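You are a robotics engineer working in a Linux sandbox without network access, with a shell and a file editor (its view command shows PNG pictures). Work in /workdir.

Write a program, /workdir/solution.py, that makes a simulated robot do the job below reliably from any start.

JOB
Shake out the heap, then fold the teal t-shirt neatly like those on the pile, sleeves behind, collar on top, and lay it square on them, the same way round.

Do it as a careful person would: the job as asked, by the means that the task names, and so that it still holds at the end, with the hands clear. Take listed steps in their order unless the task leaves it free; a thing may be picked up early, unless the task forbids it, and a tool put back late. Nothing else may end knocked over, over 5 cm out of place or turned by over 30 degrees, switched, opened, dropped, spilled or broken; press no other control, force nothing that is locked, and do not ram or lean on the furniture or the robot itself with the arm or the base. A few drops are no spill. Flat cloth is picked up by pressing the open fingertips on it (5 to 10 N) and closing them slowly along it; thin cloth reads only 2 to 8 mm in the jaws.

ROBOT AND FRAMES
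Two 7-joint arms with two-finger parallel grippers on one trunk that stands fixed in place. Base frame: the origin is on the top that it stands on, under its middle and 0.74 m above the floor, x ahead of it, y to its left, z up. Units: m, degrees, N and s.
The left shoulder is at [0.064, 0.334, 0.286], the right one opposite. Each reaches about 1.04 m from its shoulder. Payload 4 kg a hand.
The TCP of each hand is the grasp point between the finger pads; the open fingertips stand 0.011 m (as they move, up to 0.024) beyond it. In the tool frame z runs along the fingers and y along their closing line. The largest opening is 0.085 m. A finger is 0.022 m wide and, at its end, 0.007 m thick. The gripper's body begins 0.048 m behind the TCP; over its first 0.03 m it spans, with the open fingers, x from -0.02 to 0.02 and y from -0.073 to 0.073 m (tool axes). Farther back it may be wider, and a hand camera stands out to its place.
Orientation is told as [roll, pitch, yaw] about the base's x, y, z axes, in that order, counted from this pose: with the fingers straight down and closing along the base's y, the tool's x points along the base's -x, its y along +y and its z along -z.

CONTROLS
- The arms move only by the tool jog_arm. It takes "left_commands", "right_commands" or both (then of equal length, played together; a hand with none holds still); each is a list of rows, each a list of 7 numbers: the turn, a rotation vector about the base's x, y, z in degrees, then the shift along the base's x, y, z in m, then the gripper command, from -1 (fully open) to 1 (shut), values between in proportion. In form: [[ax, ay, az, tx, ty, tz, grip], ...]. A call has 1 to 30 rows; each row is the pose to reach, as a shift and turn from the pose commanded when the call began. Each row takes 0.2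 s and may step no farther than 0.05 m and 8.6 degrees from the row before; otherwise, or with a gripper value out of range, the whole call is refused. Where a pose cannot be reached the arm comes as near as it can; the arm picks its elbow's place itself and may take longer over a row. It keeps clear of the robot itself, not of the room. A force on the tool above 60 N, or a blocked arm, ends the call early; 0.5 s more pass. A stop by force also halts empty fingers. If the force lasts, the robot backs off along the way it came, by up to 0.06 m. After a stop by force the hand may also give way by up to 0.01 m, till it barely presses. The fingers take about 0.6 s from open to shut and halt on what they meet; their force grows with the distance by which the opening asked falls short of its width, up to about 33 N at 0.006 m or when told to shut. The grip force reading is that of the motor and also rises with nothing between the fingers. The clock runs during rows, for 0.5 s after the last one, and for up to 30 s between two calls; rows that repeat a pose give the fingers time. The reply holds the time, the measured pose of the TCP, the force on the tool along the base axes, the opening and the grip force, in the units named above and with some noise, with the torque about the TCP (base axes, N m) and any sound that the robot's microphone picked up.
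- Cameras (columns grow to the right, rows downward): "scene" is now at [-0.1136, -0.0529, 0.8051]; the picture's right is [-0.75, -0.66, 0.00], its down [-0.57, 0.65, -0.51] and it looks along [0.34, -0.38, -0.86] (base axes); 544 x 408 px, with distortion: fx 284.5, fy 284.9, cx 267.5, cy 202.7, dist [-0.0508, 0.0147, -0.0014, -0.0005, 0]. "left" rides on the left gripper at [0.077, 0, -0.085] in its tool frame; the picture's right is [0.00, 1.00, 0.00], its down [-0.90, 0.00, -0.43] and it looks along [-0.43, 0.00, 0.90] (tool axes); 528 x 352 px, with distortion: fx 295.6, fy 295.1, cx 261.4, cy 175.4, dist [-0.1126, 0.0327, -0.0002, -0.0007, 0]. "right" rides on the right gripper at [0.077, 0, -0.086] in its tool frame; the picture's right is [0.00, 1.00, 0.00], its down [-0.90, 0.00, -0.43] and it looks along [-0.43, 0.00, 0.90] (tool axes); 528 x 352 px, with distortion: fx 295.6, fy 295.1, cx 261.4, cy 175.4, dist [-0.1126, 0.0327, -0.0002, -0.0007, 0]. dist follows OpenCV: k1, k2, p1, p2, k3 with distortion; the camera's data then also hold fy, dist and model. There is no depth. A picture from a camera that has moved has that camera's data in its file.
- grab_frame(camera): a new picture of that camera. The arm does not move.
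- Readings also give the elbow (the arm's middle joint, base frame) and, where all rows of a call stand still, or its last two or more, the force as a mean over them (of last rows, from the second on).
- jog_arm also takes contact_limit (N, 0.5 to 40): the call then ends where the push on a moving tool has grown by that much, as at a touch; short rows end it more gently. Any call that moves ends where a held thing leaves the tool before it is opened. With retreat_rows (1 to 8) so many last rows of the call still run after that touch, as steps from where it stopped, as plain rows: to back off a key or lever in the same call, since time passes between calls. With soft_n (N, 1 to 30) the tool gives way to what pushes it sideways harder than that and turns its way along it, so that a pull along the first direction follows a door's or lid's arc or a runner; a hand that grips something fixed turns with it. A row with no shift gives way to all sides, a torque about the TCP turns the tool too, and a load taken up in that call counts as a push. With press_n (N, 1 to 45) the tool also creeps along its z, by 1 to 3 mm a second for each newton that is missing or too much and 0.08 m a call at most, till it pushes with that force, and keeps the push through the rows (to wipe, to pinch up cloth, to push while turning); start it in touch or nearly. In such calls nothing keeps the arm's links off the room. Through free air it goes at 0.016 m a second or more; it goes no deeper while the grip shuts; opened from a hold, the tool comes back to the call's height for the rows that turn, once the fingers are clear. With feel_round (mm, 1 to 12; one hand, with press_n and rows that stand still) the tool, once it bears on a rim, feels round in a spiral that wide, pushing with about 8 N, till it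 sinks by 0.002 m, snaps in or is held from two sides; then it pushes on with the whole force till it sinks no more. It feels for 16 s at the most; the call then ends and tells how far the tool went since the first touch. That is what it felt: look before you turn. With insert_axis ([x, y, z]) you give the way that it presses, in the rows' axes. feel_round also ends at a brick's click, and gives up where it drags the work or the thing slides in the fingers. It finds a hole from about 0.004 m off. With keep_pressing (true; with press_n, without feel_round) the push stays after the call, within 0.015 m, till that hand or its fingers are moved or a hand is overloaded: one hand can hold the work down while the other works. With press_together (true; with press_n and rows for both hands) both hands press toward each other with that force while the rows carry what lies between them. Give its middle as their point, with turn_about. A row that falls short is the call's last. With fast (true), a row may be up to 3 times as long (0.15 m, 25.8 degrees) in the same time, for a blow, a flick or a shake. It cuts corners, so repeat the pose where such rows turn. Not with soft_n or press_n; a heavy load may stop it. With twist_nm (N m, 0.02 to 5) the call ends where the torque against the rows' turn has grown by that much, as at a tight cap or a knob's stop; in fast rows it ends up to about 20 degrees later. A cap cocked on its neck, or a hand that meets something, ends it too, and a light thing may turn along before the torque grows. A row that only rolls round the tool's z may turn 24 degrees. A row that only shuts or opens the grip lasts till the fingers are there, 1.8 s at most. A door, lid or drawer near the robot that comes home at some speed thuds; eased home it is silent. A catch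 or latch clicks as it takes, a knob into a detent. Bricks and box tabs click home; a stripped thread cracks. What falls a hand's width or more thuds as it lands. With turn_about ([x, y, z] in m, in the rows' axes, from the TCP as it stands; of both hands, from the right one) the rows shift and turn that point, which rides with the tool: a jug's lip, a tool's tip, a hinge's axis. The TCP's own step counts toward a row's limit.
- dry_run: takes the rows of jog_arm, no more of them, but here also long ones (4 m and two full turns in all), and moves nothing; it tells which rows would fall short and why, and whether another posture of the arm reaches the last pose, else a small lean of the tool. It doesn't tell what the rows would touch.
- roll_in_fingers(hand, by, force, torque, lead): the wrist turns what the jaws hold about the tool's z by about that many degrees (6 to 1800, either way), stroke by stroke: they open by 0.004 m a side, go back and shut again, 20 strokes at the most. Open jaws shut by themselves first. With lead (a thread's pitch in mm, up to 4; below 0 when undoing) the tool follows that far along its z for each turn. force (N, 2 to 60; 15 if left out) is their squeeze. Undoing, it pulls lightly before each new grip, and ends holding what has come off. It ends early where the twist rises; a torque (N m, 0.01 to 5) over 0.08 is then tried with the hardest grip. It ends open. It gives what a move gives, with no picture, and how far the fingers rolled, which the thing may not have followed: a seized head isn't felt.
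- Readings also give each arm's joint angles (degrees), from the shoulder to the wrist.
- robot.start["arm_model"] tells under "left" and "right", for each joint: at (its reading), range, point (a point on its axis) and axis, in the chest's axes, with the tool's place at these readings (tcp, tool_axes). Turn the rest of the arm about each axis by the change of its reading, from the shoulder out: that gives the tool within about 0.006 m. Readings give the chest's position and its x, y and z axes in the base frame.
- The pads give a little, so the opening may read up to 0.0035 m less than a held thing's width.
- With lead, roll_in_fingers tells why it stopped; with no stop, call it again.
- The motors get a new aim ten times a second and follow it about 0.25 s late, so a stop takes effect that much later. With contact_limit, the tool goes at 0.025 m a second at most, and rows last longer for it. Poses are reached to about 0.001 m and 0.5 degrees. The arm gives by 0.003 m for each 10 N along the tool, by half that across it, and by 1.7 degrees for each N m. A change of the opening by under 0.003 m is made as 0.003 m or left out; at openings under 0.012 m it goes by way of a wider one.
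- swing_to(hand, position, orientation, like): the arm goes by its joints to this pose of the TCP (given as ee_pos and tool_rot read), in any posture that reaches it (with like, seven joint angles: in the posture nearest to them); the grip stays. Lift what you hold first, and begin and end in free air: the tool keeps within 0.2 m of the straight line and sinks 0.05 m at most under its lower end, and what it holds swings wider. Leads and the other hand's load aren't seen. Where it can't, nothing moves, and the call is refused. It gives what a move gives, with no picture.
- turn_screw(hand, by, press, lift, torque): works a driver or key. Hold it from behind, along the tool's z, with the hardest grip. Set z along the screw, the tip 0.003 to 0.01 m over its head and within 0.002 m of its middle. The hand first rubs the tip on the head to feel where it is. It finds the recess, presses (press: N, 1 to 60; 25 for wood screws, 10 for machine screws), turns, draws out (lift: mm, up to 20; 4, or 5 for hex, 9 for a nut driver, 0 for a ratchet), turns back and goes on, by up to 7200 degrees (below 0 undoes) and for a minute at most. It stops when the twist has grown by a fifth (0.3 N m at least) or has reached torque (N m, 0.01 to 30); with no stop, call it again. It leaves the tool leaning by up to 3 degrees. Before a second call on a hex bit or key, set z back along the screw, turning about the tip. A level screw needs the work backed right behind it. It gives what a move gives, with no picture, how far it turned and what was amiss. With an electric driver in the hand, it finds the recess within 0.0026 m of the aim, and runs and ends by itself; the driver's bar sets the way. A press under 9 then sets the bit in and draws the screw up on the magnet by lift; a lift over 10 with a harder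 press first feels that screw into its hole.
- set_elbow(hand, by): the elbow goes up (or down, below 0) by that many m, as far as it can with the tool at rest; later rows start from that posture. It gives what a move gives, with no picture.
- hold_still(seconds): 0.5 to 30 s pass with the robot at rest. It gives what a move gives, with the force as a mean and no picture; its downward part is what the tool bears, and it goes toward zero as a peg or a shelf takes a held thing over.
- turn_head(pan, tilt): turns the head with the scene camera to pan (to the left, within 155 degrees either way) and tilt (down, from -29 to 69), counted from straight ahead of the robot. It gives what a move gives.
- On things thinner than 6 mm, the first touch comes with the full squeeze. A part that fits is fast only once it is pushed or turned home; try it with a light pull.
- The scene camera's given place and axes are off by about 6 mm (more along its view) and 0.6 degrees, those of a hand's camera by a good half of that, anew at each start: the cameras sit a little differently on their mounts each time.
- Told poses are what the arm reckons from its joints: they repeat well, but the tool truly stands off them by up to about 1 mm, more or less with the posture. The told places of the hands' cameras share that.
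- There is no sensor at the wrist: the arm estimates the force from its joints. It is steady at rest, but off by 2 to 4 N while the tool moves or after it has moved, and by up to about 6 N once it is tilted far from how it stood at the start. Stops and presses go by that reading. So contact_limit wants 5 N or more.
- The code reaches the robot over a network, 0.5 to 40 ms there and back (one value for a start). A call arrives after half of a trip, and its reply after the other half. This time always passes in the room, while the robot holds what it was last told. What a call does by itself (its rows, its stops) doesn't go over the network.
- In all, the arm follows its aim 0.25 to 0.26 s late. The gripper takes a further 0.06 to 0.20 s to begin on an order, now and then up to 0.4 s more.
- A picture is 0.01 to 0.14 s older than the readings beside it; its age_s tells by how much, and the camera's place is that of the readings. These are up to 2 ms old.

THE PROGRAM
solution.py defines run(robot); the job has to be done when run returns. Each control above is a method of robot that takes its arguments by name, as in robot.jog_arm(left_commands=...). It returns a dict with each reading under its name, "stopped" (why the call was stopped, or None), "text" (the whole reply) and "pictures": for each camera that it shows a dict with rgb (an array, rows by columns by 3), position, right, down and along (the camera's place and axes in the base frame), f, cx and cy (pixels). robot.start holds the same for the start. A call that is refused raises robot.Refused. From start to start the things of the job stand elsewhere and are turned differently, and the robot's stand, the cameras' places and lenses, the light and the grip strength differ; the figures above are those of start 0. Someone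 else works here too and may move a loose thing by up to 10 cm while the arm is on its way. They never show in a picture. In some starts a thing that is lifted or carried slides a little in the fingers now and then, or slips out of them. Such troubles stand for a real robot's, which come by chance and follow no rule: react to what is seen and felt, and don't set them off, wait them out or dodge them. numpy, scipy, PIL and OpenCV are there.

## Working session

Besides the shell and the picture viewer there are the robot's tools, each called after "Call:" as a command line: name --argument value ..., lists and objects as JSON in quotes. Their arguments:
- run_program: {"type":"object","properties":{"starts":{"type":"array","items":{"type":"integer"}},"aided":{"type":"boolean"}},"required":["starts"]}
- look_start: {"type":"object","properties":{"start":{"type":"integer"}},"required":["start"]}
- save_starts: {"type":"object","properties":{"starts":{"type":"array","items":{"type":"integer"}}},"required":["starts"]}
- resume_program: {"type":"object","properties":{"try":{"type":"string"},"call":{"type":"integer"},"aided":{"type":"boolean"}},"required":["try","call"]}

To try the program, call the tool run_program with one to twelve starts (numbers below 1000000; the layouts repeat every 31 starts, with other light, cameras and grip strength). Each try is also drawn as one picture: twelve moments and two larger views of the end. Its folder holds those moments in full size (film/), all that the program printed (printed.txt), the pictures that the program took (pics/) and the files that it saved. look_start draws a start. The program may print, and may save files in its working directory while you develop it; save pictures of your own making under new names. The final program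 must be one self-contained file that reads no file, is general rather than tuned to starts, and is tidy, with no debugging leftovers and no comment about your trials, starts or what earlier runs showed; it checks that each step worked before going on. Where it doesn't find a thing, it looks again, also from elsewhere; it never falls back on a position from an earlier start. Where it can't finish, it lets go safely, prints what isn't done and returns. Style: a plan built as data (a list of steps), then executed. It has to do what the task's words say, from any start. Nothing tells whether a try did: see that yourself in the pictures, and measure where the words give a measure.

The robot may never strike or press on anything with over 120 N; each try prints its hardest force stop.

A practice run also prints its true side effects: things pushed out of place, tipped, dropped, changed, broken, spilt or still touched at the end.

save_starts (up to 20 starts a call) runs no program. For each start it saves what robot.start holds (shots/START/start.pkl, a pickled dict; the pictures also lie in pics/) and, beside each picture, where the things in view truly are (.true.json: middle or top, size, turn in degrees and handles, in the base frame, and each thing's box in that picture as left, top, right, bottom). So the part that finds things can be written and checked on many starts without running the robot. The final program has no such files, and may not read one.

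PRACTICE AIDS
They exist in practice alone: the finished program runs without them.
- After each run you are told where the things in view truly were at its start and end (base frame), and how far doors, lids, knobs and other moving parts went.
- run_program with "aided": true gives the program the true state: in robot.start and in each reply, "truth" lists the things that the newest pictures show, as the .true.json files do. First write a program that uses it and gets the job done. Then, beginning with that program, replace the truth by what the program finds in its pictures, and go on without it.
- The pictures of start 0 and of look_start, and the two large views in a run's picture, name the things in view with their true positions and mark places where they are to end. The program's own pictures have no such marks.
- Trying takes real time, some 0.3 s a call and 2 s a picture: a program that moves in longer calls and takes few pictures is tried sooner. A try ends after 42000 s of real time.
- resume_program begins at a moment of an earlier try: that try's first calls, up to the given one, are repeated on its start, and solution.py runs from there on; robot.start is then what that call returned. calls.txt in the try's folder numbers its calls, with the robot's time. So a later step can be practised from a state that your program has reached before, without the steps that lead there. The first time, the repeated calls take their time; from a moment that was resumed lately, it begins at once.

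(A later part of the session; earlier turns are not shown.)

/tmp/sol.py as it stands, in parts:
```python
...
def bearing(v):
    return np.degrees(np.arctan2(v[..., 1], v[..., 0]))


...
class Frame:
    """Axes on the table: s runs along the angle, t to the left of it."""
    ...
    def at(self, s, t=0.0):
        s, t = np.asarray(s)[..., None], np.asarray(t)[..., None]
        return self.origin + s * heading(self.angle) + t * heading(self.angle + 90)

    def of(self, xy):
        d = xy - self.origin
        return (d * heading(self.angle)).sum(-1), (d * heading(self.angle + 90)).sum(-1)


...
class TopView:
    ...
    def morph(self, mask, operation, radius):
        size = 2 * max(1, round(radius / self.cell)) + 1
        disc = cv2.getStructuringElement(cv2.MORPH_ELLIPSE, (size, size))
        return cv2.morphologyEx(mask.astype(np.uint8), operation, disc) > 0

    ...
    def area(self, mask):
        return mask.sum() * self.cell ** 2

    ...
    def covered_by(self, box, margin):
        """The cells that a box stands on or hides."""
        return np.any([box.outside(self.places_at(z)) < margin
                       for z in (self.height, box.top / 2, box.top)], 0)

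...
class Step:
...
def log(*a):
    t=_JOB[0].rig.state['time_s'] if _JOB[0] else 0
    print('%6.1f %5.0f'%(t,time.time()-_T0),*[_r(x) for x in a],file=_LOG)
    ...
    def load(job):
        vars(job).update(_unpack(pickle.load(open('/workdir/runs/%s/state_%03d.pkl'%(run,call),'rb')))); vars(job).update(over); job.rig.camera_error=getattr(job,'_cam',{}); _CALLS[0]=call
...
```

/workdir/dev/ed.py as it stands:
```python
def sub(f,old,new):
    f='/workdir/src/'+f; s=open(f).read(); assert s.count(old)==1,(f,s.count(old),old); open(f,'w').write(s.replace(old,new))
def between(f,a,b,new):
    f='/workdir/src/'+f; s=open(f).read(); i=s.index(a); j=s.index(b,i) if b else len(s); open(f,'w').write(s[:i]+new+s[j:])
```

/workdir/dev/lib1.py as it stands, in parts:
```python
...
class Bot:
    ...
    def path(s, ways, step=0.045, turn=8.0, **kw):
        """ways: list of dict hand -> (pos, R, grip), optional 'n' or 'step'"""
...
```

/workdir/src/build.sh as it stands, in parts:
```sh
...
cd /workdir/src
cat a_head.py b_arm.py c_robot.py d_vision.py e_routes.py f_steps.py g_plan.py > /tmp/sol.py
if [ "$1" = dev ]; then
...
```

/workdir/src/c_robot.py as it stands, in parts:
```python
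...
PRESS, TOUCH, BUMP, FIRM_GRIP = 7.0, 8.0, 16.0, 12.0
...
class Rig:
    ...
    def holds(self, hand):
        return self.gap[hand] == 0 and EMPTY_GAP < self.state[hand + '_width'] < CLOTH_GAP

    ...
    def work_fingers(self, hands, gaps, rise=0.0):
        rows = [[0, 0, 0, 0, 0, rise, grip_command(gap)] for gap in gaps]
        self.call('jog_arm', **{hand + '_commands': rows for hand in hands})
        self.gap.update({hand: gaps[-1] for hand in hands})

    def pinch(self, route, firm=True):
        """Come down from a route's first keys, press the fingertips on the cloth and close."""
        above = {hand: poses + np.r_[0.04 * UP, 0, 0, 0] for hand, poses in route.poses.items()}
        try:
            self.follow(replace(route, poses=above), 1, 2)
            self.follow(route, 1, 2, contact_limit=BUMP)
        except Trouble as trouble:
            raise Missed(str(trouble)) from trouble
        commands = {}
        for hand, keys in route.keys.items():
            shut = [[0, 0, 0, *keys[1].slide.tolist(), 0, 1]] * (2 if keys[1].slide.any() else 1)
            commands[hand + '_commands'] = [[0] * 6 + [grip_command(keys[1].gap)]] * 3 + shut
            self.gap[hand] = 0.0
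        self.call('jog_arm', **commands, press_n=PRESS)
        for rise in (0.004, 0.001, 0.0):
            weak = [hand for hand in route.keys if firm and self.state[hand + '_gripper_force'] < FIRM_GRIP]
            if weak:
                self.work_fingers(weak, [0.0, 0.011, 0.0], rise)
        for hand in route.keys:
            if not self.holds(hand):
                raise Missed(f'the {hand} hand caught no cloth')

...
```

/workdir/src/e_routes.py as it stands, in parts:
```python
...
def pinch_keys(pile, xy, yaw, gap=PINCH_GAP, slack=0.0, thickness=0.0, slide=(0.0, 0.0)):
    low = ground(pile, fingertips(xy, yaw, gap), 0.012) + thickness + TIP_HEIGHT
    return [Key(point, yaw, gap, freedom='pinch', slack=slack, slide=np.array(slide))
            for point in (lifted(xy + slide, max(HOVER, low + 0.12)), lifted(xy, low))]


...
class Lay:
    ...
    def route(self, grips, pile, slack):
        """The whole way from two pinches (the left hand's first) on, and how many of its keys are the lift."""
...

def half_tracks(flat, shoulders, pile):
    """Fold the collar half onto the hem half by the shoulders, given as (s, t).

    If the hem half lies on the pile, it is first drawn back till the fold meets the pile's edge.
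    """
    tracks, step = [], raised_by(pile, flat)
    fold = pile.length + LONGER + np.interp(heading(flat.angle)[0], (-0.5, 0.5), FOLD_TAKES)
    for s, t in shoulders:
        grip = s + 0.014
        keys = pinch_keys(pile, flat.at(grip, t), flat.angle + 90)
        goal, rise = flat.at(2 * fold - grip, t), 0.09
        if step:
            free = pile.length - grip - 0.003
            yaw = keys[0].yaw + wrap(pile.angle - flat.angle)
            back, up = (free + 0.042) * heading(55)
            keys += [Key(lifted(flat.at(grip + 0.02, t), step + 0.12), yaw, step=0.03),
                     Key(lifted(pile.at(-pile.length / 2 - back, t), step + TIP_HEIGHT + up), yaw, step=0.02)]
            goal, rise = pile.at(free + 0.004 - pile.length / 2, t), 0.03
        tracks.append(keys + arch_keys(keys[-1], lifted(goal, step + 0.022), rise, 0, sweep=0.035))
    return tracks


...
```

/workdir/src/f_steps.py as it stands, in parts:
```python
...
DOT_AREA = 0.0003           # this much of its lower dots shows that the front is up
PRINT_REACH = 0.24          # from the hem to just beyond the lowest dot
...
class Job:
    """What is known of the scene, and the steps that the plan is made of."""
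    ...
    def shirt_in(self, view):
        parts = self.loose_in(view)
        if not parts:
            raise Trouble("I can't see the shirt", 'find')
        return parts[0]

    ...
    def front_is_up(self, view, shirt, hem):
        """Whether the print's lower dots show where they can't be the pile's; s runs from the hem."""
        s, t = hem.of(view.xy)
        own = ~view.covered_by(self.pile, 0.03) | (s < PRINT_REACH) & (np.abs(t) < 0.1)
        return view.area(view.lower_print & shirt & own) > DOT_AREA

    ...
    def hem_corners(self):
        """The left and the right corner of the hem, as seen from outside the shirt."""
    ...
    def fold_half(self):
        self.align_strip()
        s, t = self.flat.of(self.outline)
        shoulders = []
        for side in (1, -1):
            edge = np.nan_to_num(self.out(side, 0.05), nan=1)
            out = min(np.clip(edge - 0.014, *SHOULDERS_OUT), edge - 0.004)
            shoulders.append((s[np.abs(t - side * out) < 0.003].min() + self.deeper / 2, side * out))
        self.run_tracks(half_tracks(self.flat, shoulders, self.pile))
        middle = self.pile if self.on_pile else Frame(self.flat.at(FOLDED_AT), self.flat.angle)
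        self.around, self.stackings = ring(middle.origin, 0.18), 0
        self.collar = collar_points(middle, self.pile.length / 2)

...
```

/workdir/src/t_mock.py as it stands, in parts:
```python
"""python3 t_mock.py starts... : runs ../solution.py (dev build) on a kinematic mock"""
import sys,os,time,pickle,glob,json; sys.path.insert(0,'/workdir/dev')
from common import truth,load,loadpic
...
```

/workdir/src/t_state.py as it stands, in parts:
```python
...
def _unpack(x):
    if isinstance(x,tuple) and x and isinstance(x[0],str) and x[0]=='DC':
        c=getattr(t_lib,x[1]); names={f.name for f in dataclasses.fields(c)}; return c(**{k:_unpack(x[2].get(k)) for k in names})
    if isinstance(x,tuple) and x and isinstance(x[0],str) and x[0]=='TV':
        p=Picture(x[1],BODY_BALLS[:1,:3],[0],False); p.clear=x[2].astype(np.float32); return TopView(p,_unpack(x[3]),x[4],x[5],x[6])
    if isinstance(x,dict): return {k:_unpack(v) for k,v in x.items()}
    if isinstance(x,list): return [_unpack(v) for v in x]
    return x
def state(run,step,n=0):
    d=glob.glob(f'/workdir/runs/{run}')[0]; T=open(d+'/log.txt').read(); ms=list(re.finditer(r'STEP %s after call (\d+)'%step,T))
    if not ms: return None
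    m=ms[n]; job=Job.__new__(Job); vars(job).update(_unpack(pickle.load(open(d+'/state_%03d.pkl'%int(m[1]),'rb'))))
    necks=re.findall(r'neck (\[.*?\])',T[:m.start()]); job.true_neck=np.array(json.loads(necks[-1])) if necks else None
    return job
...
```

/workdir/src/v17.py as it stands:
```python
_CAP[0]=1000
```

View /workdir/pics/v.png

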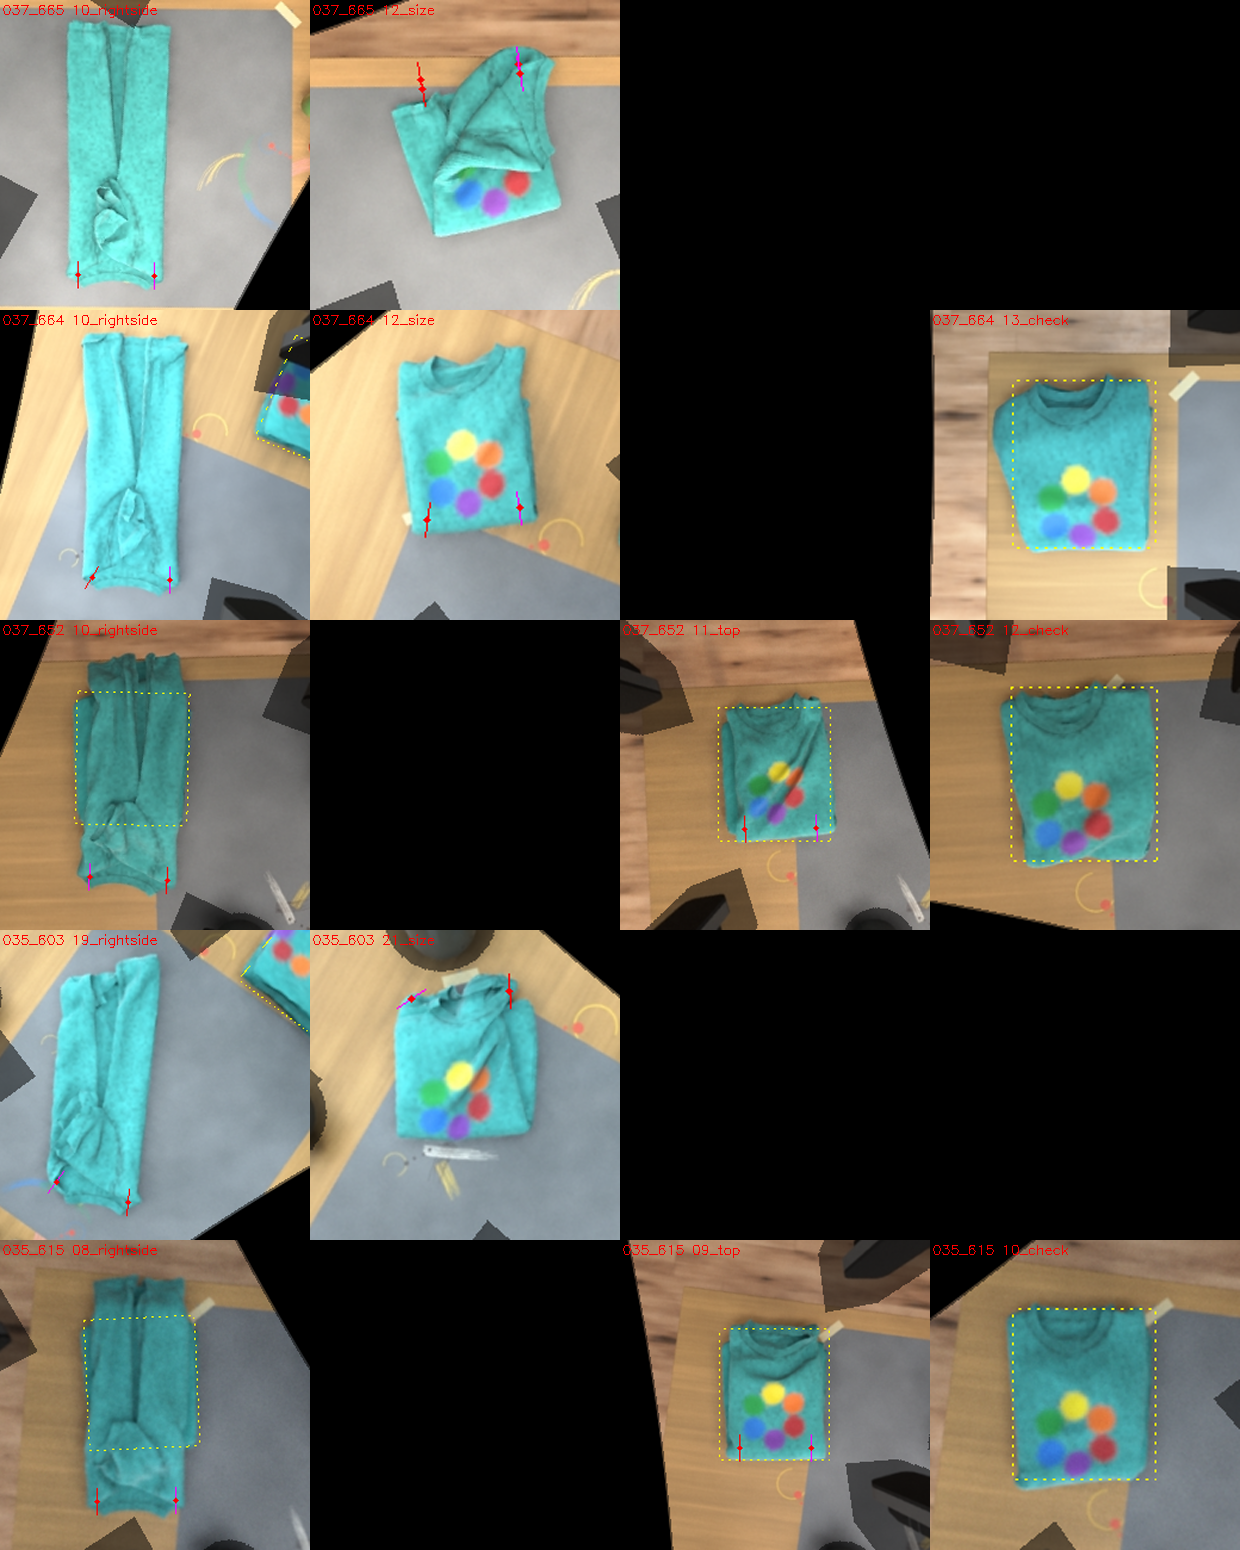

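```bash
cd /workdir/src; grep -H pinched ../runs/03[0-7]*/log.txt | grep -E " g[0-4] " | cut -c9-140; cat t_state.py; cat > ../dev/fu.py <<'E'
from t_state import *
from t_state import _unpack
for d in sorted(sum([glob.glob('/workdir/runs/'+g) for g in sys.argv[1:]],[])):
    T=open(d+'/log.txt').read()
    for m in re.finditer(r'STEP spread after call (\d+)((?:(?!STEP).)*?)front up (\w+)(?=.*?STEP \S+ after call (\d+))',T,re.S):
        try:
            a,b=Job.__new__(Job),Job.__new__(Job)
            for j,c in ((a,m[1]),(b,m[4])): vars(j).update(_unpack(pickle.load(open(d+'/state_%03d.pkl'%int(c),'rb'))))
            v=b.view; shirt=a.shirt_in(v); a.outline=b.outline; hem=a.hem_corners()
        except Exception as e: print(d[-12:],'x',e); continue
        s,t=Frame(hem.mean(0), bearing(hem[0] - hem[1]) - 90).of(v.xy)
        own=(~v.covered_by(a.pile, 0.03) | (s < PRINT_REACH) & (np.abs(t) < 0.1))&v.lower_print
        print(d[-12:],m[3],[round(1e6*v.area(own&v.morph(shirt,cv2.MORPH_ERODE,r))) for r in (0.002,0.02,0.03,0.04)],end=' | ')
E
PYTHONPATH=.:../dev:$PYTHONPATH python3 ../dev/fu.py '03[3-7]_*' | sed 's/_start/_/g'
```

```text
030_start404/log.txt: 248.3  1475    pinched l w0.0052 g3 z0.026 F[1.0, -1.0, 4.6] r w0.0036 g8 z0.027 F[1.5, -0.2, 5.2]
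030_start406/log.txt: 688.6  5215    pinched l w0.0048 g4 z0.027 F[1.2, 0.7, 8.1] r w0.0037 g24 z0.027 F[-1.0, -1.8, 11.3]
030_start419/log.txt: 628.1  4746    pinched l w0.0032 g9 z0.028 F[-0.4, -1.7, 1.9] r w0.0029 g4 z0.055 F[-1.4, -0.4, -0.3]
030_start424/log.txt: 215.2  1367    pinched l w0.0053 g4 z0.027 F[0.1, -0.7, 9.5] r w0.0043 g6 z0.026 F[-0.1, -3.4, 9.4]
030_start424/log.txt: 272.5  1847    pinched l w0.0223 g0 z0.271 F[-0.6, -2.2, 0.0] r w0.0029 g31 z0.028 F[1.1, -1.5, 7.9]
031_start450/log.txt: 331.9  2412    pinched l w0.0023 g36 z0.060 F[-0.1, 1.9, 0.5] r w0.0853 g0 z0.270 F[-0.1, -0.7, -0.1]
031_start450/log.txt: 356.3  2568    pinched l w0.0016 g35 z0.066 F[1.1, 2.2, 2.6] r w0.0853 g0 z0.270 F[-0.9, -0.1, 0.2]
032_start516/log.txt: 316.3  1787    pinched l w0.0027 g4 z0.030 F[-1.5, 2.0, 0.4] r w0.0040 g8 z0.031 F[-0.4, -1.1, 0.4]
032_start517/log.txt: 309.3  1755    pinched l w0.0048 g33 z0.030 F[2.6, 1.4, 8.8] r w0.0848 g0 z0.270 F[0.2, 2.3, -0.1]
032_start517/log.txt: 333.2  1935    pinched l w0.0224 g0 z0.270 F[0.2, 0.8, -0.6] r w0.0031 g32 z0.028 F[1.0, 1.9, 1.8]
033_start535/log.txt: 308.6  1611    pinched l w0.0224 g0 z0.271 F[-0.4, -1.6, -2.1] r w0.0035 g37 z0.028 F[-2.2, 1.3, 12.2]
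033_start536/log.txt: 361.6  1939    pinched l w0.0044 g4 z0.026 F[1.2, -1.1, 5.9] r w0.0029 g26 z0.027 F[0.2, 1.3, 4.5]
034_start559/log.txt: 293.1  1631    pinched l w0.0052 g3 z0.026 F[-3.1, -0.8, 8.1] r w0.0024 g23 z0.028 F[-1.2, -0.5, 1.1]
034_start579/log.txt: 195.5   990    pinched l w0.0038 g20 z0.026 F[0.2, 1.7, 7.2] r w0.0032 g3 z0.029 F[-1.6, -0.2, 2.3]
034_start579/log.txt: 238.5  1330    pinched l w0.0077 g2 z0.026 F[-0.2, -0.4, 11.3] r w0.0032 g20 z0.027 F[-1.5, 0.1, 6.7]
035_start591/log.txt: 314.1  1716    pinched l w0.0024 g29 z0.027 F[-2.2, -1.0, 1.8] r w0.0851 g0 z0.270 F[-2.8, -0.6, 2.3]
035_start603/log.txt: 629.3  3279    pinched l w0.0033 g37 z0.029 F[-1.4, 0.1, 8.9] r w0.0104 g1 z0.028 F[1.4, 0.6, 10.3]
035_start614/log.txt: 207.3  1266    pinched l w0.0027 g35 z0.027 F[0.2, 1.3, 6.6] r w0.0031 g4 z0.028 F[0.5, 1.0, 1.0]
037_start652/log.txt: 329.3  2346    pinched l w0.0035 g32 z0.030 F[1.4, -2.9, 8.5] r w0.0027 g3 z0.030 F[1.2, -0.3, -0.1]
037_start665/log.txt: 356.5  2329    pinched l w0.0019 g0 z0.030 F[-0.9, -1.6, -0.1] r w0.0029 g7 z0.031 F[2.9, 1.0, -0.7]
"""helpers to load saved job states with the present source"""
import re,os
from t_lib import *
import dataclasses,t_lib
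def _unpack(x):
    if isinstance(x,tuple) and x and isinstance(x[0],str) and x[0]=='DC':
        c=getattr(t_lib,x[1]); names={f.name for f in dataclasses.fields(c)}; return c(**{k:_unpack(x[2].get(k)) for k in names})
    if isinstance(x,tuple) and x and isinstance(x[0],str) and x[0]=='TV':
        p=Picture(x[1],BODY_BALLS[:1,:3],[0],False); p.clear=x[2].astype(np.float32); return TopView(p,_unpack(x[3]),x[4],x[5],x[6])
    if isinstance(x,dict): return {k:_unpack(v) for k,v in x.items()}
    if isinstance(x,list): return [_unpack(v) for v in x]
    return x
def state(run,step,n=0):
    d=glob.glob(f'/workdir/runs/{run}')[0]; T=open(d+'/log.txt').read(); ms=list(re.finditer(r'STEP %s after call (\d+)'%step,T))
    if not ms: return None
    m=ms[n]; job=Job.__new__(Job); vars(job).update(_unpack(pickle.load(open(d+'/state_%03d.pkl'%int(m[1]),'rb'))))
    necks=re.findall(r'neck (\[.*?\])',T[:m.start()]); job.true_neck=np.array(json.loads(necks[-1])) if necks else None
    return job
def px(v,xy): return tuple(int(round((v.ticks[-1]-c)/v.cell)) for c in v.frame.of(xy)[::-1])
def grid(ims,cols):
    ims=ims+[np.zeros_like(ims[0])]*(-len(ims)%cols); cv2.imwrite('/workdir/pics/v.png',np.vstack([np.hstack(ims[i:i+cols]) for i in range(0,len(ims),cols)]))
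033_534 True [2708, 2076, 1440, 664] | 033_535 True [2800, 2176, 1592, 868] | 033_536 False [236, 0, 0, 0] | 033_536 True [3180, 3180, 3180, 3180] | 033_537 True [2792, 2184, 1712, 1056] | 033_539 True [2540, 1944, 1468, 856] | 033_540 True [1916, 1320, 964, 400] | 033_544 True [2568, 2568, 2568, 2568] | 033_547 True [2436, 1808, 1240, 624] | 033_550 True [2812, 2200, 1536, 748] | 033_551 True [2552, 1936, 1392, 724] | 033_552 True [2664, 2060, 1592, 960] | 033_554 True [2236, 1628, 1156, 592] | 034_559 True [2364, 1540, 792, 216] | 034_562 True [3440, 3440, 3440, 3440] | 034_563 True [2700, 2104, 1592, 820] | 034_565 True [2808, 2184, 1608, 848] | 034_566 True [2428, 1836, 1324, 712] | 034_570 True [2672, 2048, 1492, 796] | 034_570 True [3232, 3232, 3232, 3232] | 034_570 True [660, 660, 660, 660] | 034_570 True [1688, 1688, 1688, 1688] | 034_571 True [2220, 1612, 1112, 568] | 034_577 False [0, 0, 0, 0] | 034_577 False [0, 0, 0, 0] | 034_579 True [3380, 3380, 3380, 3380] | 034_585 True [2648, 2032, 1500, 848] | 034_586 False [0, 0, 0, 0] | 034_587 False [0, 0, 0, 0] | 035_589 False [0, 0, 0, 0] | 035_591 True [3684, 3684, 3684, 3684] | 035_592 True [3444, 3444, 3444, 3444] | 035_595 True [3612, 3612, 3612, 3612] | 035_600 False [0, 0, 0, 0] | 035_603 True [2360, 1764, 1332, 860] | 035_603 False [0, 0, 0, 0] | 035_603 True [2872, 2872, 2872, 2872] | 035_603 False [0, 0, 0, 0] | 035_603 False [0, 0, 0, 0] | 035_604 False [0, 0, 0, 0] | 035_605 True [2612, 2612, 2612, 2612] | 035_605 True [740, 740, 740, 740] | 035_605 True [448, 56, 0, 0] | 035_605 True [572, 420, 108, 0] | 035_605 True [532, 220, 0, 0] | 035_605 True [620, 188, 0, 0] | 035_605 False [0, 0, 0, 0] | 035_605 False [0, 0, 0, 0] | 035_605 False [0, 0, 0, 0] | 035_605 False [0, 0, 0, 0] | 035_605 False [0, 0, 0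, 0] | 035_606 True [2664, 2084, 1572, 900] | 035_607 True [3252, 3252, 3252, 3252] | 035_614 True [2512, 1872, 1284, 648] | 035_615 True [3428, 3428, 3428, 3428] | 036_633 True [2460, 1836, 1336, 772] | 036_636 True [3488, 3488, 3488, 3488] | 036_640 True [2416, 1792, 1300, 724] | 036_640 False [0, 0, 0, 0] | 036_646 True [3500, 3500, 3500, 3500] | 036_647 True [2456, 1832, 1292, 684] | 036_647 False [0, 0, 0, 0] | 037_651 False [0, 0, 0, 0] | 037_652 False [0, 0, 0, 0] | 037_654 False [0, 0, 0, 0] | 037_656 False [0, 0, 0, 0] | 037_656 False [0, 0, 0, 0] | 037_659 False [0, 0, 0, 0] | 037_664 False [0, 0, 0, 0] | 037_665 False [0, 0, 0, 0] | 037_665 False [0, 0, 0, 0] | 037_667 False [0, 0, 0, 0] | 037_667 False [0, 0, 0, 0] | 037_668 True [1360, 248, 0, 0] | 037_668 True [3060, 3060, 3060, 3060] | 037_669 False [0, 0, 0, 0] | 037_677 False [0, 0, 0, 0] | 037_679 False [0, 0, 0, 0] | 
```

```bash
cd /workdir/src; ls ../runs/037_start656/pics | head -80 | tr '\n' ' '; ls ../runs/037_start656/film; sed -n 60,74p ../runs/037_start656/calls.txt | cut -c1-200; sed -n 1,200p c_robot.py
```

```text
000_left.json 000_left.png 000_right.json 000_right.png 000_scene.json 000_scene.png 005_scene.json 005_scene.png 010_left.json 010_left.png 014_left.json 014_left.png 020_right.json 020_right.png 024_right.json 024_right.png 025_scene.json 025_scene.png 028_right.json 028_right.png 030_right.json 030_right.png 034_right.json 034_right.png 046_left.json 046_left.png 051_left.json 051_left.png 053_right.json 053_right.png 062_scene.json 062_scene.png 068_left.json 068_left.png 073_left.json 073_left.png 075_right.json 075_right.png 089_left.json 089_left.png 094_right.json 094_right.png 097_right.json 097_right.png 102_left.json 102_left.png 104_right.json 104_right.png 112_scene.json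 112_scene.png 118_left.json 118_left.png 122_left.json 122_left.png 124_right.json 124_right.png 137_left.json 137_left.png 142_right.json 142_right.png 146_right.json 146_right.png 148_left.json 148_left.png 157_right.json 157_right.png 162_right.json 162_right.png 164_left.json 164_left.png 173_left.json 173_left.png 177_left.json 177_left.png 180_right.json 180_right.png 187_right.json 187_right.png 192_left.json 192_left.png 00_0s.png
01_16s.png
02_52s.png
03_72s.png
04_129s.png
05_148s.png
06_189s.png
07_225s.png
08_274s.png
09_332s.png
10_415s.png
11_476s.png
60 176.6 s jog_arm
61 178.9 s jog_arm
62 180.8 s jog_arm
63 185.3 s jog_arm
64 186.9 s jog_arm
65 189.3 s jog_arm
66 196.6 s jog_arm
67 199.7 s swing_to
68 204.3 s swing_to
69 205.5 s jog_arm
70 205.5 s grab_frame
71 211.2 s swing_to
72 213.5 s swing_to
73 214.8 s jog_arm
74 214.8 s grab_frame

# ---------------------------------------------------------------- moving the robot

FULL_GAP = 0.085
HOVER = 0.17                # the least height at which an arm swings
PRESS, TOUCH, BUMP, FIRM_GRIP = 7.0, 8.0, 16.0, 12.0
EMPTY_GAP, CLOTH_GAP = 0.0008, 0.02     # between these, shut fingers hold cloth
SHUT_TIPS = 0.021           # how far the shut fingers, pressed, reach beyond the TCP


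def grip_command(gap):
    return float(np.clip(1 - 2 * gap / FULL_GAP, -1, 1))


def other_hand(hand):
    return HANDS[1 - HANDS.index(hand)]


def stride(a, b, step, turn):
    """How many rows it takes from one pose to the next."""
    return max(norm(b[:3] - a[:3]) / step, norm(b[3:6] - a[3:6]) / turn)


def shaded(eye, points, balls, radii):
    """Which points some balls hide from an eye."""
    rays, offsets = unit(points - eye[..., None, :]), balls - eye[..., None, :]
    along = rays @ np.swapaxes(offsets, -1, -2)
    miss = (offsets ** 2).sum(-1)[..., None, :] - along ** 2
    return ((along > 0.15) & (miss < radii ** 2)).any(-1)


def view_poses(hand, points, heights=(0.38, 0.44, 0.5, 0.56)):
    """Poses from which a hand's camera looks down on some points, and their costs."""
    middle = (points.min(0) + points.max(0)) / 2
    home = unit(SHOULDER[hand][:2] - middle)
    yaw, height, shift = (v.ravel() for v in np.meshgrid(
        np.arange(0, 360, 20), heights, (-0.07, 0, 0.07, 0.15, 0.25)))
    eye = lifted(middle + shift[:, None] * home, height)
    lean = np.degrees(np.arctan2(shift, height))[:, None] * home - 18 * heading(yaw)
    poses = np.c_[eye, yaw, lean]
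    axes = tool_axes(poses)
    poses[:, :3] -= axes @ HAND_CAMERA + tcp_shift(axes)
    local = (lifted(points, 0.0) - eye[:, None]) @ axes @ HAND_CAMERA_AXES
    x, y = np.moveaxis(local[..., :2] / np.maximum(local[..., 2:], 1e-3), -1, 0)
    arm = Arm(hand, poses)
    hidden = ((np.abs(x) > 0.86) | (np.abs(y) > 0.56) | behind_fingers(x, y)
              | shaded(eye, lifted(points, 0.0), arm.balls, ARM_RADII))
    return poses, arm.strain() + 25 * hidden.mean(-1) + 7 * height + (shift / 0.09) ** 2


class Rig:
    """The robot, moved by poses and routes."""

    def __init__(self, robot):
        self.robot, self.state = robot, dict(robot.start)
        self.gap = {hand: self.state[hand + '_width'] for hand in HANDS}
        self.camera_error = {}      # by how much each is off to its right and down, in effect

    def call(self, name, **arguments):
        try:
            reply = getattr(self.robot, name)(**arguments)
        except self.robot.Refused as refusal:
            raise Trouble(f'the robot refused a move ({refusal})') from refusal
        self.state.update(reply)
        return reply

    def axes(self, hand):
        turn = Rotation.from_euler('xyz', self.state[hand + '_tool_rot'], degrees=True)
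        return turn.as_matrix() * [-1, 1, -1]

    def pose(self, hand):
        axes = self.axes(hand)
        lean = np.degrees(np.arccos(np.clip(-axes[2, 2], -1, 1))) * unit(-axes[:2, 2])
        pose = np.r_[self.state[hand + '_ee_pos'] - tcp_shift(axes), 0, lean]
        x, y, _ = axes[:, 0] @ tool_axes(pose)
        pose[3] = -np.degrees(np.arctan2(y, x))
        return pose

    def holds(self, hand):
        return self.gap[hand] == 0 and EMPTY_GAP < self.state[hand + '_width'] < CLOTH_GAP

    def play(self, rows, **options):
        """Play rows of pose and gap for one or both hands; tells why it stopped, if it did."""
        lead = 2                        # so many rows lead to the first one
        while count := len(next(iter(rows.values()))):
            size, commands = ceil(count / ceil(count / (31 - lead))), {}
            for hand, track in rows.items():
                turn = Rotation.from_matrix(tool_axes(track[:size]) @ self.axes(hand).T)
                moves = np.c_[turn.as_rotvec(degrees=True), tcp_of(track[:size]) - self.state[hand + '_ee_pos'],
                              [grip_command(gap) for gap in track[:size, 6]]]
                lead_in = np.linspace(np.r_[np.zeros(6), moves[0, 6]], moves[0], lead + 1)[1:-1]
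                commands[hand + '_commands'] = lead_in.tolist() + moves.tolist()
                self.gap[hand] = track[size - 1, 6]
            if stopped := self.call('jog_arm', **commands, **options)['stopped']:
                return stopped
            misses = np.max([norm(track[:size, :3] - self.pose(hand)[:3]) for hand, track in rows.items()], 0)
            if misses[-1] > 0.02:       # a row that falls short ends its call
                size, lead = misses.argmin() + 1, 4
            rows = {hand: track[size:] for hand, track in rows.items()}
        return None

    def arrive(self, rows, **options):
        stopped = self.play(rows, **options)
        if stopped:
            raise Trouble(f'a move was stopped ({stopped})')
        for hand, track in rows.items():
            if norm(track[-1, :3] - self.pose(hand)[:3]) > 0.02:
                BALKED[hand].append(Arm(hand, track[-1, :6]).balls)
                raise Trouble(f'the {hand} hand fell short')

    def rows(self, route, first=0, last=None):
        """Rows from where the hands are through some keys of a route."""
        rows = {hand: [] for hand in route.keys}
        now = {hand: self.pose(hand) for hand in route.keys}
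        for hand, pose in now.items():
            yaw = route.poses[hand][first, 3]
            pose[3] = yaw + wrap(pose[3] - yaw)
        for i in range(len(next(iter(route.keys.values()))))[first:last]:
            count = 1 + int(max(stride(now[hand], route.poses[hand][i], keys[i].step,
                                       155 * keys[i].step) for hand, keys in route.keys.items()))
            for hand, keys in route.keys.items():
                way = np.linspace(now[hand], route.poses[hand][i], count + 1)[1:]
                rows[hand] += [np.r_[pose, keys[i].gap] for pose in way]
                now[hand] = way[-1]
        return {hand: np.array(track) for hand, track in rows.items()}

    def follow(self, route, first=0, last=None, **options):
        self.arrive(self.rows(route, first, last), **options)

    def rests(self, hand):
        """Poses at which an idle hand may wait, the present one first."""
        centre = SHOULDER[hand][:2]
        return np.array([self.pose(hand)] + [[*(centre + 0.38 * heading(way)), 0.27, way, 0, 0]
                                             for way in np.sign(centre[1]) * np.array([0, 30, 60, 90])])

    def rest_beside(self, hand, balls, extra=0.0):
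        """The nearest rest that keeps a hand clear of the other arm's balls, and its cost."""
        rests = self.rests(hand)
        room = gap_between(Arm(hand, rests[:, None]).balls, ARM_RADII, balls, ARM_RADII).min(-1)
        cost = ramp(room, 0.14, 0.06) + ramp(rests[:, 2], 0.12, 0.09) + extra + 0.1 * np.arange(len(rests))
        return rests[cost.argmin()], cost.min()

    def elbow_drift(self, hand):
        return norm(Arm(hand, self.pose(hand)).elbow - self.state[hand + '_elbow'])

    def raise_elbows(self):
        """Undo the sideways drift that the elbows pick up as the wrists turn."""
        for hand in HANDS:
            if self.elbow_drift(hand) > 0.14:
                self.call('set_elbow', hand=hand, by=0.2)

    def swing(self, hand, pose):
        """Take an empty hand to a pose by its joints, elbow up; tells whether the way was free."""
        if np.allclose(pose[:3], self.pose(hand)[:3], atol=0.003) and self.elbow_drift(hand) < 0.1:
            if np.allclose(tool_axes(pose), self.axes(hand), atol=0.02):
                return True
        turn = Rotation.from_matrix(tool_axes(pose) * [-1, 1, -1])
        try:
            self.call('swing_to', hand=hand, position=tcp_of(pose).tolist(),
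                      orientation=turn.as_euler('xyz', degrees=True).tolist(),
                      like=np.array(Arm(hand, pose).joints()).tolist())
        except Trouble:
            return False
        return norm(pose[:3] - self.pose(hand)[:3]) < 0.02

    def travel(self, goals):
        """Take the empty hands to their goals in turn, by way of their rests if they would meet."""
        def crowded(hand):
            idle = other_hand(hand)
            return Arm(hand, goals[hand]).crowding(Arm(idle, self.pose(idle)).balls)
        for aside in ((), HANDS[:1], HANDS[1:], HANDS):
            for hand in aside:
                self.swing(hand, self.rests(hand)[2])
            first, second = sorted(HANDS, key=crowded)
            if self.swing(first, goals[first]):
                if self.swing(second, goals[second]):
                    return True
            elif self.swing(second, goals[second]) and self.swing(first, goals[first]):
                return True
        return False

    def approach(self, route):
        """Go to a route's first keys; a hand with no part in it waits out of the way."""
        if route.cost > 4 * TOO_HARD:
            raise Trouble('the cloth lies where the hands cannot get at it')
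        goals = {hand: poses[0] for hand, poses in route.poses.items()}
        for hand in set(HANDS) - set(goals):
            busy = other_hand(hand)
            goals[hand] = self.rest_beside(hand, Arm(busy, route.poses[busy]).balls)[0]
        if not self.travel(goals):
            raise Trouble("the arms are in each other's way")

    def work_fingers(self, hands, gaps, rise=0.0):
        rows = [[0, 0, 0, 0, 0, rise, grip_command(gap)] for gap in gaps]
        self.call('jog_arm', **{hand + '_commands': rows for hand in hands})
        self.gap.update({hand: gaps[-1] for hand in hands})

    def pinch(self, route, firm=True):
        """Come down from a route's first keys, press the fingertips on the cloth and close."""
        above = {hand: poses + np.r_[0.04 * UP, 0, 0, 0] for hand, poses in route.poses.items()}
```

```bash
cd /workdir/src; cat > /tmp/e.py <<'E'
import sys; sys.path.insert(0,'/workdir/dev')
from ed import *
sub('c_robot.py','''        for rise in (0.004, 0.001, 0.0):
            weak = [hand for hand in route.keys if firm and self.state[hand + '_gripper_force'] < FIRM_GRIP]
            if weak:
                self.work_fingers(weak, [0.0, 0.011, 0.0], rise)
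        for hand in route.keys:
            if not self.holds(hand):
''','''        untried = set(route.keys)
        while firm and (weak := {hand for hand in untried if self.state[hand + '_gripper_force'] < FIRM_GRIP}):
            self.work_fingers(weak, [0.0, 0.011, 0.0], 0.004)
            untried -= weak
        for hand in route.keys:
            if not self.holds(hand) or firm and self.state[hand + '_gripper_force'] < NO_GRIP:
''')
sub('c_robot.py','PRESS, TOUCH, BUMP, FIRM_GRIP = 7.0, 8.0, 16.0, 12.0\n','PRESS, TOUCH, BUMP = 7.0, 8.0, 16.0\nNO_GRIP, FIRM_GRIP = 1.5, 12.0\n')
sub('f_steps.py','''        """Whether the print's lower dots show where they can't be the pile's; s runs from the hem."""''','''        """Whether the print's lower dots show well inside the shirt and aren't the pile's; s runs from the hem."""''')
sub('f_steps.py','view.area(view.lower_print & shirt & own) > DOT_AREA','view.area(view.lower_print & own & view.morph(shirt, cv2.MORPH_ERODE, 0.026)) > DOT_AREA')
sub('f_steps.py','half_tracks(self.flat, shoulders, self.pile))','half_tracks(self.flat, shoulders, self.pile, self.deeper))')
sub('f_steps.py','.min() + self.deeper / 2, side * out))','.min(), side * out))')
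sub('e_routes.py','def half_tracks(flat, shoulders, pile):','def half_tracks(flat, shoulders, pile, deeper=0.0):')
sub('e_routes.py','''        grip = s + 0.014
        keys = pinch_keys(pile, flat.at(grip, t), flat.angle + 90)
''','''        keys = pinch_keys(pile, flat.at(s + 0.014 + deeper / 2, t), flat.angle + 90)
        grip = s + 0.014 + 1.5 * deeper             # a deeper pinch also gathers more cloth
''')
E
python3 /tmp/e.py; grep -n "def measure_flat" -A22 f_steps.py | head -5; ./build.sh dev v17.py; time OMP_NUM_THREADS=1 OPENBLAS_NUM_THREADS=1 python3 t_mock.py 14 3 0 8 2>&1 | tail -8
```

```text
411:    def measure_flat(self):
412-        view, shirt = self.look_at_shirt(self.flat.angle)
413-        way = hem_way(view, shirt & (self.on_pile | ~view.covered_by(self.pile, 0.012)), self.flat.angle, 0.04)
414-        if abs(way - self.flat.angle) > 20:
415-            self.laid = Frame(self.laid.origin, way + 180)
2069 ../solution.py
14 t 366.9 routes 0.0 4.7 4.3 10.4 2.5 7.2 9.8
3 t 356.4 routes 0.0 10.2 4.0 0.2 0.6 15.1 11.5
0 t 401.7 routes 0.0 12.6 6.5 1.6 1.2 25.8 0.0 17.3 0.0 
      MOCK strain l,r,crowd ([13.6, 0.0, 0.0], 0, 1, 'half', 'span 0.73 bend 84 twist 107 rad 0.71 body 0.017 own 0.615 low 0.178') 
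      MOCK strain l,r,crowd ([13.6, 0.0, 0.0], 0, 1, 'half', 'span 0.73 bend 84 twist 107 rad 0.71 body 0.017 own 0.615 low 0.178') 
      MOCK strain l,r,crowd ([10.1, 0.0, 0.0], 0, 4, 'half', 'span 0.72 bend 81 twist 107 rad 0.71 body 0.017 own 0.615 low 0.161')
8 t 378.6 routes 0.0 5.5 4.5 6.1 3.1 10.4 13.8
real	1m14.188s
user	2m14.174s
sys	0m2.330s
```

Call:
run_program --starts '[689,691,692,694,702,704,684,686,693,697,712,696]'

```text
start 689: the program ran to its end; ended at 388 s after 138 calls; force stops 0; side effects: none; picture: runs/038_start689/film.png
truly, at the start (base frame, m): teal t-shirt middle [0.506, 0.031, 0.031], its own corners (two of the hem, then the upper outer ends) [[0.491, 0.107, 0.001], [0.508, 0.037, 0.002], [0.411, -0.031, 0.001], [0.575, 0.093, 0.001]], the middle of its top edge [0.492, -0.056, 0.005], 20% lying open; folded teal t-shirt middle [0.476, -0.238, 0.031], turned -174.0 degrees; folded teal t-shirt middle [0.471, -0.24, 0.01], turned -177.0 degrees
truly, at the end (base frame, m): teal t-shirt middle [0.475, -0.219, 0.056], its own corners (two of the hem, then the upper outer ends) [[0.517, -0.291, 0.049], [0.454, -0.291, 0.046], [0.437, -0.25, 0.05], [0.524, -0.242, 0.053]], the middle of its top edge [0.494, -0.325, 0.043], 28% lying open; folded teal t-shirt middle [0.476, -0.238, 0.031], turned -174.0 degrees; folded teal t-shirt middle [0.471, -0.24, 0.01], turned -177.0 degrees

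start 691: the program ran to its end; ended at 384 s after 138 calls; force stops 0; side effects: none; picture: runs/038_start691/film.png
truly, at the start (base frame, m): teal t-shirt middle [0.508, 0.061, 0.031], its own corners (two of the hem, then the upper outer ends) [[0.5, 0.138, 0.001], [0.511, 0.066, 0.002], [0.407, 0.009, 0.001], [0.583, 0.115, 0.001]], the middle of its top edge [0.485, -0.024, 0.005], 21% lying open; folded teal t-shirt middle [0.451, -0.222, 0.031], turned -165.0 degrees; folded teal t-shirt middle [0.449, -0.224, 0.01], turned -168.0 degrees
truly, at the end (base frame, m): teal t-shirt middle [0.455, -0.206, 0.056], its own corners (two of the hem, then the upper outer ends) [[0.469, -0.265, 0.047], [0.429, -0.277, 0.048], [0.464, -0.231, 0.053], [0.429, -0.264, 0.066]], the middle of its top edge [0.487, -0.317, 0.043], 28% lying open; folded teal t-shirt middle [0.451, -0.222, 0.031], turned -165.0 degrees; folded teal t-shirt middle [0.448, -0.224, 0.01], turned -168.0 degrees

start 692: the program ran to its end; ended at 361 s after 135 calls; force stops 0; side effects: none; picture: runs/038_start692/film.png
truly, at the start (base frame, m): teal t-shirt middle [0.426, 0.065, 0.031], its own corners (two of the hem, then the upper outer ends) [[0.404, 0.14, 0.001], [0.428, 0.071, 0.002], [0.337, -0.005, 0.001], [0.49, 0.133, 0.001]], the middle of its top edge [0.419, -0.023, 0.005], 20% lying open; folded teal t-shirt middle [0.454, -0.237, 0.031], turned -179.0 degrees; folded teal t-shirt middle [0.446, -0.236, 0.01], turned 179.0 degrees
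truly, at the end (base frame, m): teal t-shirt middle [0.443, -0.215, 0.056], its own corners (two of the hem, then the upper outer ends) [[0.489, -0.298, 0.047], [0.414, -0.282, 0.047], [0.423, -0.243, 0.046], [0.393, -0.26, 0.074]], the middle of its top edge [0.461, -0.323, 0.043], 27% lying open; folded teal t-shirt middle [0.454, -0.237, 0.031], turned -179.0 degrees; folded teal t-shirt middle [0.446, -0.236, 0.01], turned 179.0 degrees

start 694: the program ran to its end; ended at 402 s after 144 calls; force stops 0; side effects: none; picture: runs/038_start694/film.png
truly, at the start (base frame, m): teal t-shirt middle [0.617, 0.063, 0.031], its own corners (two of the hem, then the upper outer ends) [[0.613, 0.141, 0.001], [0.62, 0.068, 0.002], [0.513, 0.017, 0.001], [0.695, 0.114, 0.001]], the middle of its top edge [0.589, -0.02, 0.005], 21% lying open; folded teal t-shirt middle [0.519, -0.213, 0.031], turned -177.0 degrees; folded teal t-shirt middle [0.511, -0.213, 0.01], turned -180.0 degrees
truly, at the end (base frame, m): teal t-shirt middle [0.518, -0.196, 0.056], its own corners (two of the hem, then the upper outer ends) [[0.566, -0.271, 0.046], [0.497, -0.246, 0.053], [0.522, -0.221, 0.046], [0.494, -0.258, 0.064]], the middle of its top edge [0.522, -0.315, 0.046], 28% lying open; folded teal t-shirt middle [0.519, -0.213, 0.031], turned -177.0 degrees; folded teal t-shirt middle [0.511, -0.213, 0.01], turned -180.0 degrees

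start 702: the program ran to its end; ended at 385 s after 137 calls; force stops 0; side effects: none; picture: runs/038_start702/film.png
truly, at the start (base frame, m): teal t-shirt middle [0.489, 0.089, 0.031], its own corners (two of the hem, then the upper outer ends) [[0.467, 0.164, 0.001], [0.491, 0.095, 0.002], [0.4, 0.019, 0.001], [0.553, 0.157, 0.001]], the middle of its top edge [0.482, 0.002, 0.005], 20% lying open; folded teal t-shirt middle [0.424, -0.227, 0.031], turned -171.0 degrees; folded teal t-shirt middle [0.422, -0.229, 0.01], turned -173.0 degrees
truly, at the end (base frame, m): teal t-shirt middle [0.417, -0.221, 0.058], its own corners (two of the hem, then the upper outer ends) [[0.462, -0.278, 0.054], [0.41, -0.288, 0.046], [0.407, -0.231, 0.053], [0.409, -0.238, 0.077]], the middle of its top edge [0.445, -0.321, 0.044], 26% lying open; folded teal t-shirt middle [0.424, -0.227, 0.031], turned -171.0 degrees; folded teal t-shirt middle [0.422, -0.229, 0.01], turned -173.0 degrees

start 704: the program ran to its end; ended at 365 s after 137 calls; force stops 0; side effects: none; picture: runs/038_start704/film.png
truly, at the start (base frame, m): teal t-shirt middle [0.607, 0.056, 0.031], its own corners (two of the hem, then the upper outer ends) [[0.61, 0.134, 0.001], [0.61, 0.061, 0.002], [0.5, 0.018, 0.001], [0.688, 0.1, 0.001]], the middle of its top edge [0.572, -0.025, 0.005], 20% lying open; folded teal t-shirt middle [0.459, -0.221, 0.031], turned -172.0 degrees; folded teal t-shirt middle [0.456, -0.223, 0.01], turned -175.0 degrees
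truly, at the end (base frame, m): teal t-shirt middle [0.453, -0.204, 0.056], its own corners (two of the hem, then the upper outer ends) [[0.492, -0.253, 0.046], [0.421, -0.26, 0.047], [0.421, -0.243, 0.057], [0.435, -0.254, 0.068]], the middle of its top edge [0.469, -0.319, 0.046], 29% lying open; folded teal t-shirt middle [0.459, -0.221, 0.031], turned -172.0 degrees; folded teal t-shirt middle [0.456, -0.223, 0.01], turned -175.0 degrees

start 684: the program ran to its end; ended at 385 s after 142 calls; force stops 0; side effects: none; picture: runs/038_start684/film.png
truly, at the start (base frame, m): teal t-shirt middle [0.195, 0.06, 0.031], its own corners (two of the hem, then the upper outer ends) [[0.121, 0.085, 0.001], [0.191, 0.065, 0.002], [0.202, -0.053, 0.001], [0.176, 0.151, 0.001]], the middle of its top edge [0.263, 0.005, 0.005], 21% lying open; folded teal t-shirt middle [0.382, -0.15, 0.031], turned -138.0 degrees; folded teal t-shirt middle [0.372, -0.157, 0.01], turned -140.0 degrees
truly, at the end (base frame, m): teal t-shirt middle [0.376, -0.156, 0.058], its own corners (two of the hem, then the upper outer ends) [[0.439, -0.191, 0.052], [0.385, -0.227, 0.056], [0.332, -0.233, 0.042], [0.394, -0.167, 0.059]], the middle of its top edge [0.438, -0.247, 0.043], 27% lying open; folded teal t-shirt middle [0.382, -0.15, 0.031], turned -138.0 degrees

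start 686: the program ran to its end; ended at 378 s after 141 calls; force stops 0; side effects: none; picture: runs/038_start686/film.png
truly, at the start (base frame, m): teal t-shirt middle [0.252, 0.08, 0.031], its own corners (two of the hem, then the upper outer ends) [[0.186, 0.121, 0.001], [0.249, 0.086, 0.002], [0.232, -0.031, 0.001], [0.254, 0.173, 0.001]], the middle of its top edge [0.306, 0.01, 0.005], 21% lying open; folded teal t-shirt middle [0.4, -0.13, 0.031], turned -128.0 degrees; folded teal t-shirt middle [0.399, -0.134, 0.01], turned -131.0 degrees
truly, at the end (base frame, m): teal t-shirt middle [0.38, -0.124, 0.059], its own corners (two of the hem, then the upper outer ends) [[0.42, -0.162, 0.055], [0.408, -0.167, 0.047], [0.403, -0.11, 0.051], [0.384, -0.152, 0.068]], the middle of its top edge [0.482, -0.191, 0.043], 24% lying open

start 693: the program ran to its end; ended at 454 s after 166 calls; force stops 0; side effects: none; picture: runs/038_start693/film.png
truly, at the start (base frame, m): teal t-shirt middle [0.201, 0.138, 0.031], its own corners (two of the hem, then the upper outer ends) [[0.15, 0.197, 0.001], [0.2, 0.144, 0.002], [0.147, 0.038, 0.001], [0.232, 0.225, 0.001]], the middle of its top edge [0.23, 0.055, 0.005], 20% lying open; folded teal t-shirt middle [0.323, -0.145, 0.031], turned -135.0 degrees; folded teal t-shirt middle [0.315, -0.15, 0.01], turned -137.0 degrees
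truly, at the end (base frame, m): teal t-shirt middle [0.307, -0.128, 0.058], its own corners (two of the hem, then the upper outer ends) [[0.361, -0.154, 0.051], [0.331, -0.157, 0.049], [0.32, -0.165, 0.051], [0.317, -0.137, 0.072]], the middle of its top edge [0.384, -0.21, 0.045], 26% lying open; folded teal t-shirt middle [0.322, -0.145, 0.031], turned -135.0 degrees

start 697: the program ran to its end; ended at 409 s after 146 calls; force stops 0; side effects: none; picture: runs/038_start697/film.png
truly, at the start (base frame, m): teal t-shirt middle [0.524, -0.39, 0.031], its own corners (two of the hem, then the upper outer ends) [[0.562, -0.321, 0.001], [0.529, -0.387, 0.002], [0.412, -0.375, 0.001], [0.617, -0.388, 0.001]], the middle of its top edge [0.457, -0.446, 0.005], 20% lying open; folded teal t-shirt middle [0.26, -0.516, 0.031], turned 147.0 degrees; folded teal t-shirt middle [0.257, -0.516, 0.01], turned 144.0 degrees
truly, at the end (base frame, m): teal t-shirt middle [0.288, -0.494, 0.057], its own corners (two of the hem, then the upper outer ends) [[0.312, -0.559, 0.053], [0.219, -0.513, 0.053], [0.287, -0.547, 0.043], [0.26, -0.543, 0.051]], the middle of its top edge [0.231, -0.605, 0.043], 31% lying open; folded teal t-shirt middle [0.275, -0.515, 0.031], turned 153.0 degrees; folded teal t-shirt middle [0.273, -0.507, 0.01], turned 153.0 degrees

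start 712: the program ran to its end; ended at 374 s after 136 calls; force stops 0; side effects: none; picture: runs/038_start712/film.png
truly, at the start (base frame, m): teal t-shirt middle [0.579, -0.302, 0.031], its own corners (two of the hem, then the upper outer ends) [[0.614, -0.233, 0.001], [0.584, -0.299, 0.002], [0.466, -0.292, 0.001], [0.672, -0.296, 0.001]], the middle of its top edge [0.514, -0.361, 0.005], 20% lying open; folded teal t-shirt middle [0.332, -0.432, 0.031], turned 136.0 degrees; folded teal t-shirt middle [0.327, -0.426, 0.01], turned 134.0 degrees
truly, at the end (base frame, m): teal t-shirt middle [0.346, -0.423, 0.056], its own corners (two of the hem, then the upper outer ends) [[0.319, -0.506, 0.047], [0.32, -0.444, 0.049], [0.319, -0.415, 0.05], [0.277, -0.427, 0.065]], the middle of its top edge [0.262, -0.504, 0.046], 27% lying open; folded teal t-shirt middle [0.332, -0.432, 0.031], turned 136.0 degrees; folded teal t-shirt middle [0.327, -0.426, 0.01], turned 134.0 degrees

start 696: the program ran to its end; ended at 402 s after 137 calls; force stops 0; side effects: none; picture: runs/038_start696/film.png
truly, at the start (base frame, m): teal t-shirt middle [0.206, 0.43, 0.031], its own corners (two of the hem, then the upper outer ends) [[0.128, 0.426, 0.001], [0.201, 0.433, 0.002], [0.253, 0.327, 0.001], [0.154, 0.507, 0.001]], the middle of its top edge [0.29, 0.403, 0.005], 20% lying open; folded teal t-shirt middle [0.476, 0.386, 0.031], turned -91.0 degrees; folded teal t-shirt middle [0.474, 0.376, 0.01], turned -93.0 degrees; green rinsing cup middle [0.45, -0.285, 0.03], turned -90.0 degrees; red class paint pot middle [0.38, -0.292, 0.022], turned -90.0 degrees; white class paint pot middle [0.32, -0.292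, 0.022], turned -90.0 degrees; black class paint pot middle [0.26, -0.292, 0.022], turned -90.0 degrees; blue class paint pot middle [0.2, -0.292, 0.022], turned -90.0 degrees
truly, at the end (base frame, m): teal t-shirt middle [0.454, 0.388, 0.057], its own corners (two of the hem, then the upper outer ends) [[0.505, 0.428, 0.059], [0.505, 0.369, 0.045], [0.471, 0.373, 0.052], [0.482, 0.383, 0.07]], the middle of its top edge [0.576, 0.387, 0.044], 27% lying open; class tray middle [0.445, -0.462, 0.01], turned -90.0 degrees; folded teal t-shirt middle [0.474, 0.387, 0.031], turned -92.0 degrees; folded teal t-shirt middle [0.472, 0.376, 0.01], turned -95.0 degrees; red class paint pot middle [0.38, -0.292, 0.022], turned -90.0 degrees; white class paint pot middle [0.32, -0.292, 0.022], turned -90.0 degrees; green rinsing cup middle [0.45, -0.285, 0.03], turned -90.0 degrees; black class paint pot middle [0.26, -0.292, 0.022], turned -90.0 degrees; blue class paint pot middle [0.2, -0.292, 0.022], turned -90.0 degrees; yellow class paint pot middle [0.14, -0.292, 0.022], turned -90.0 degrees
```

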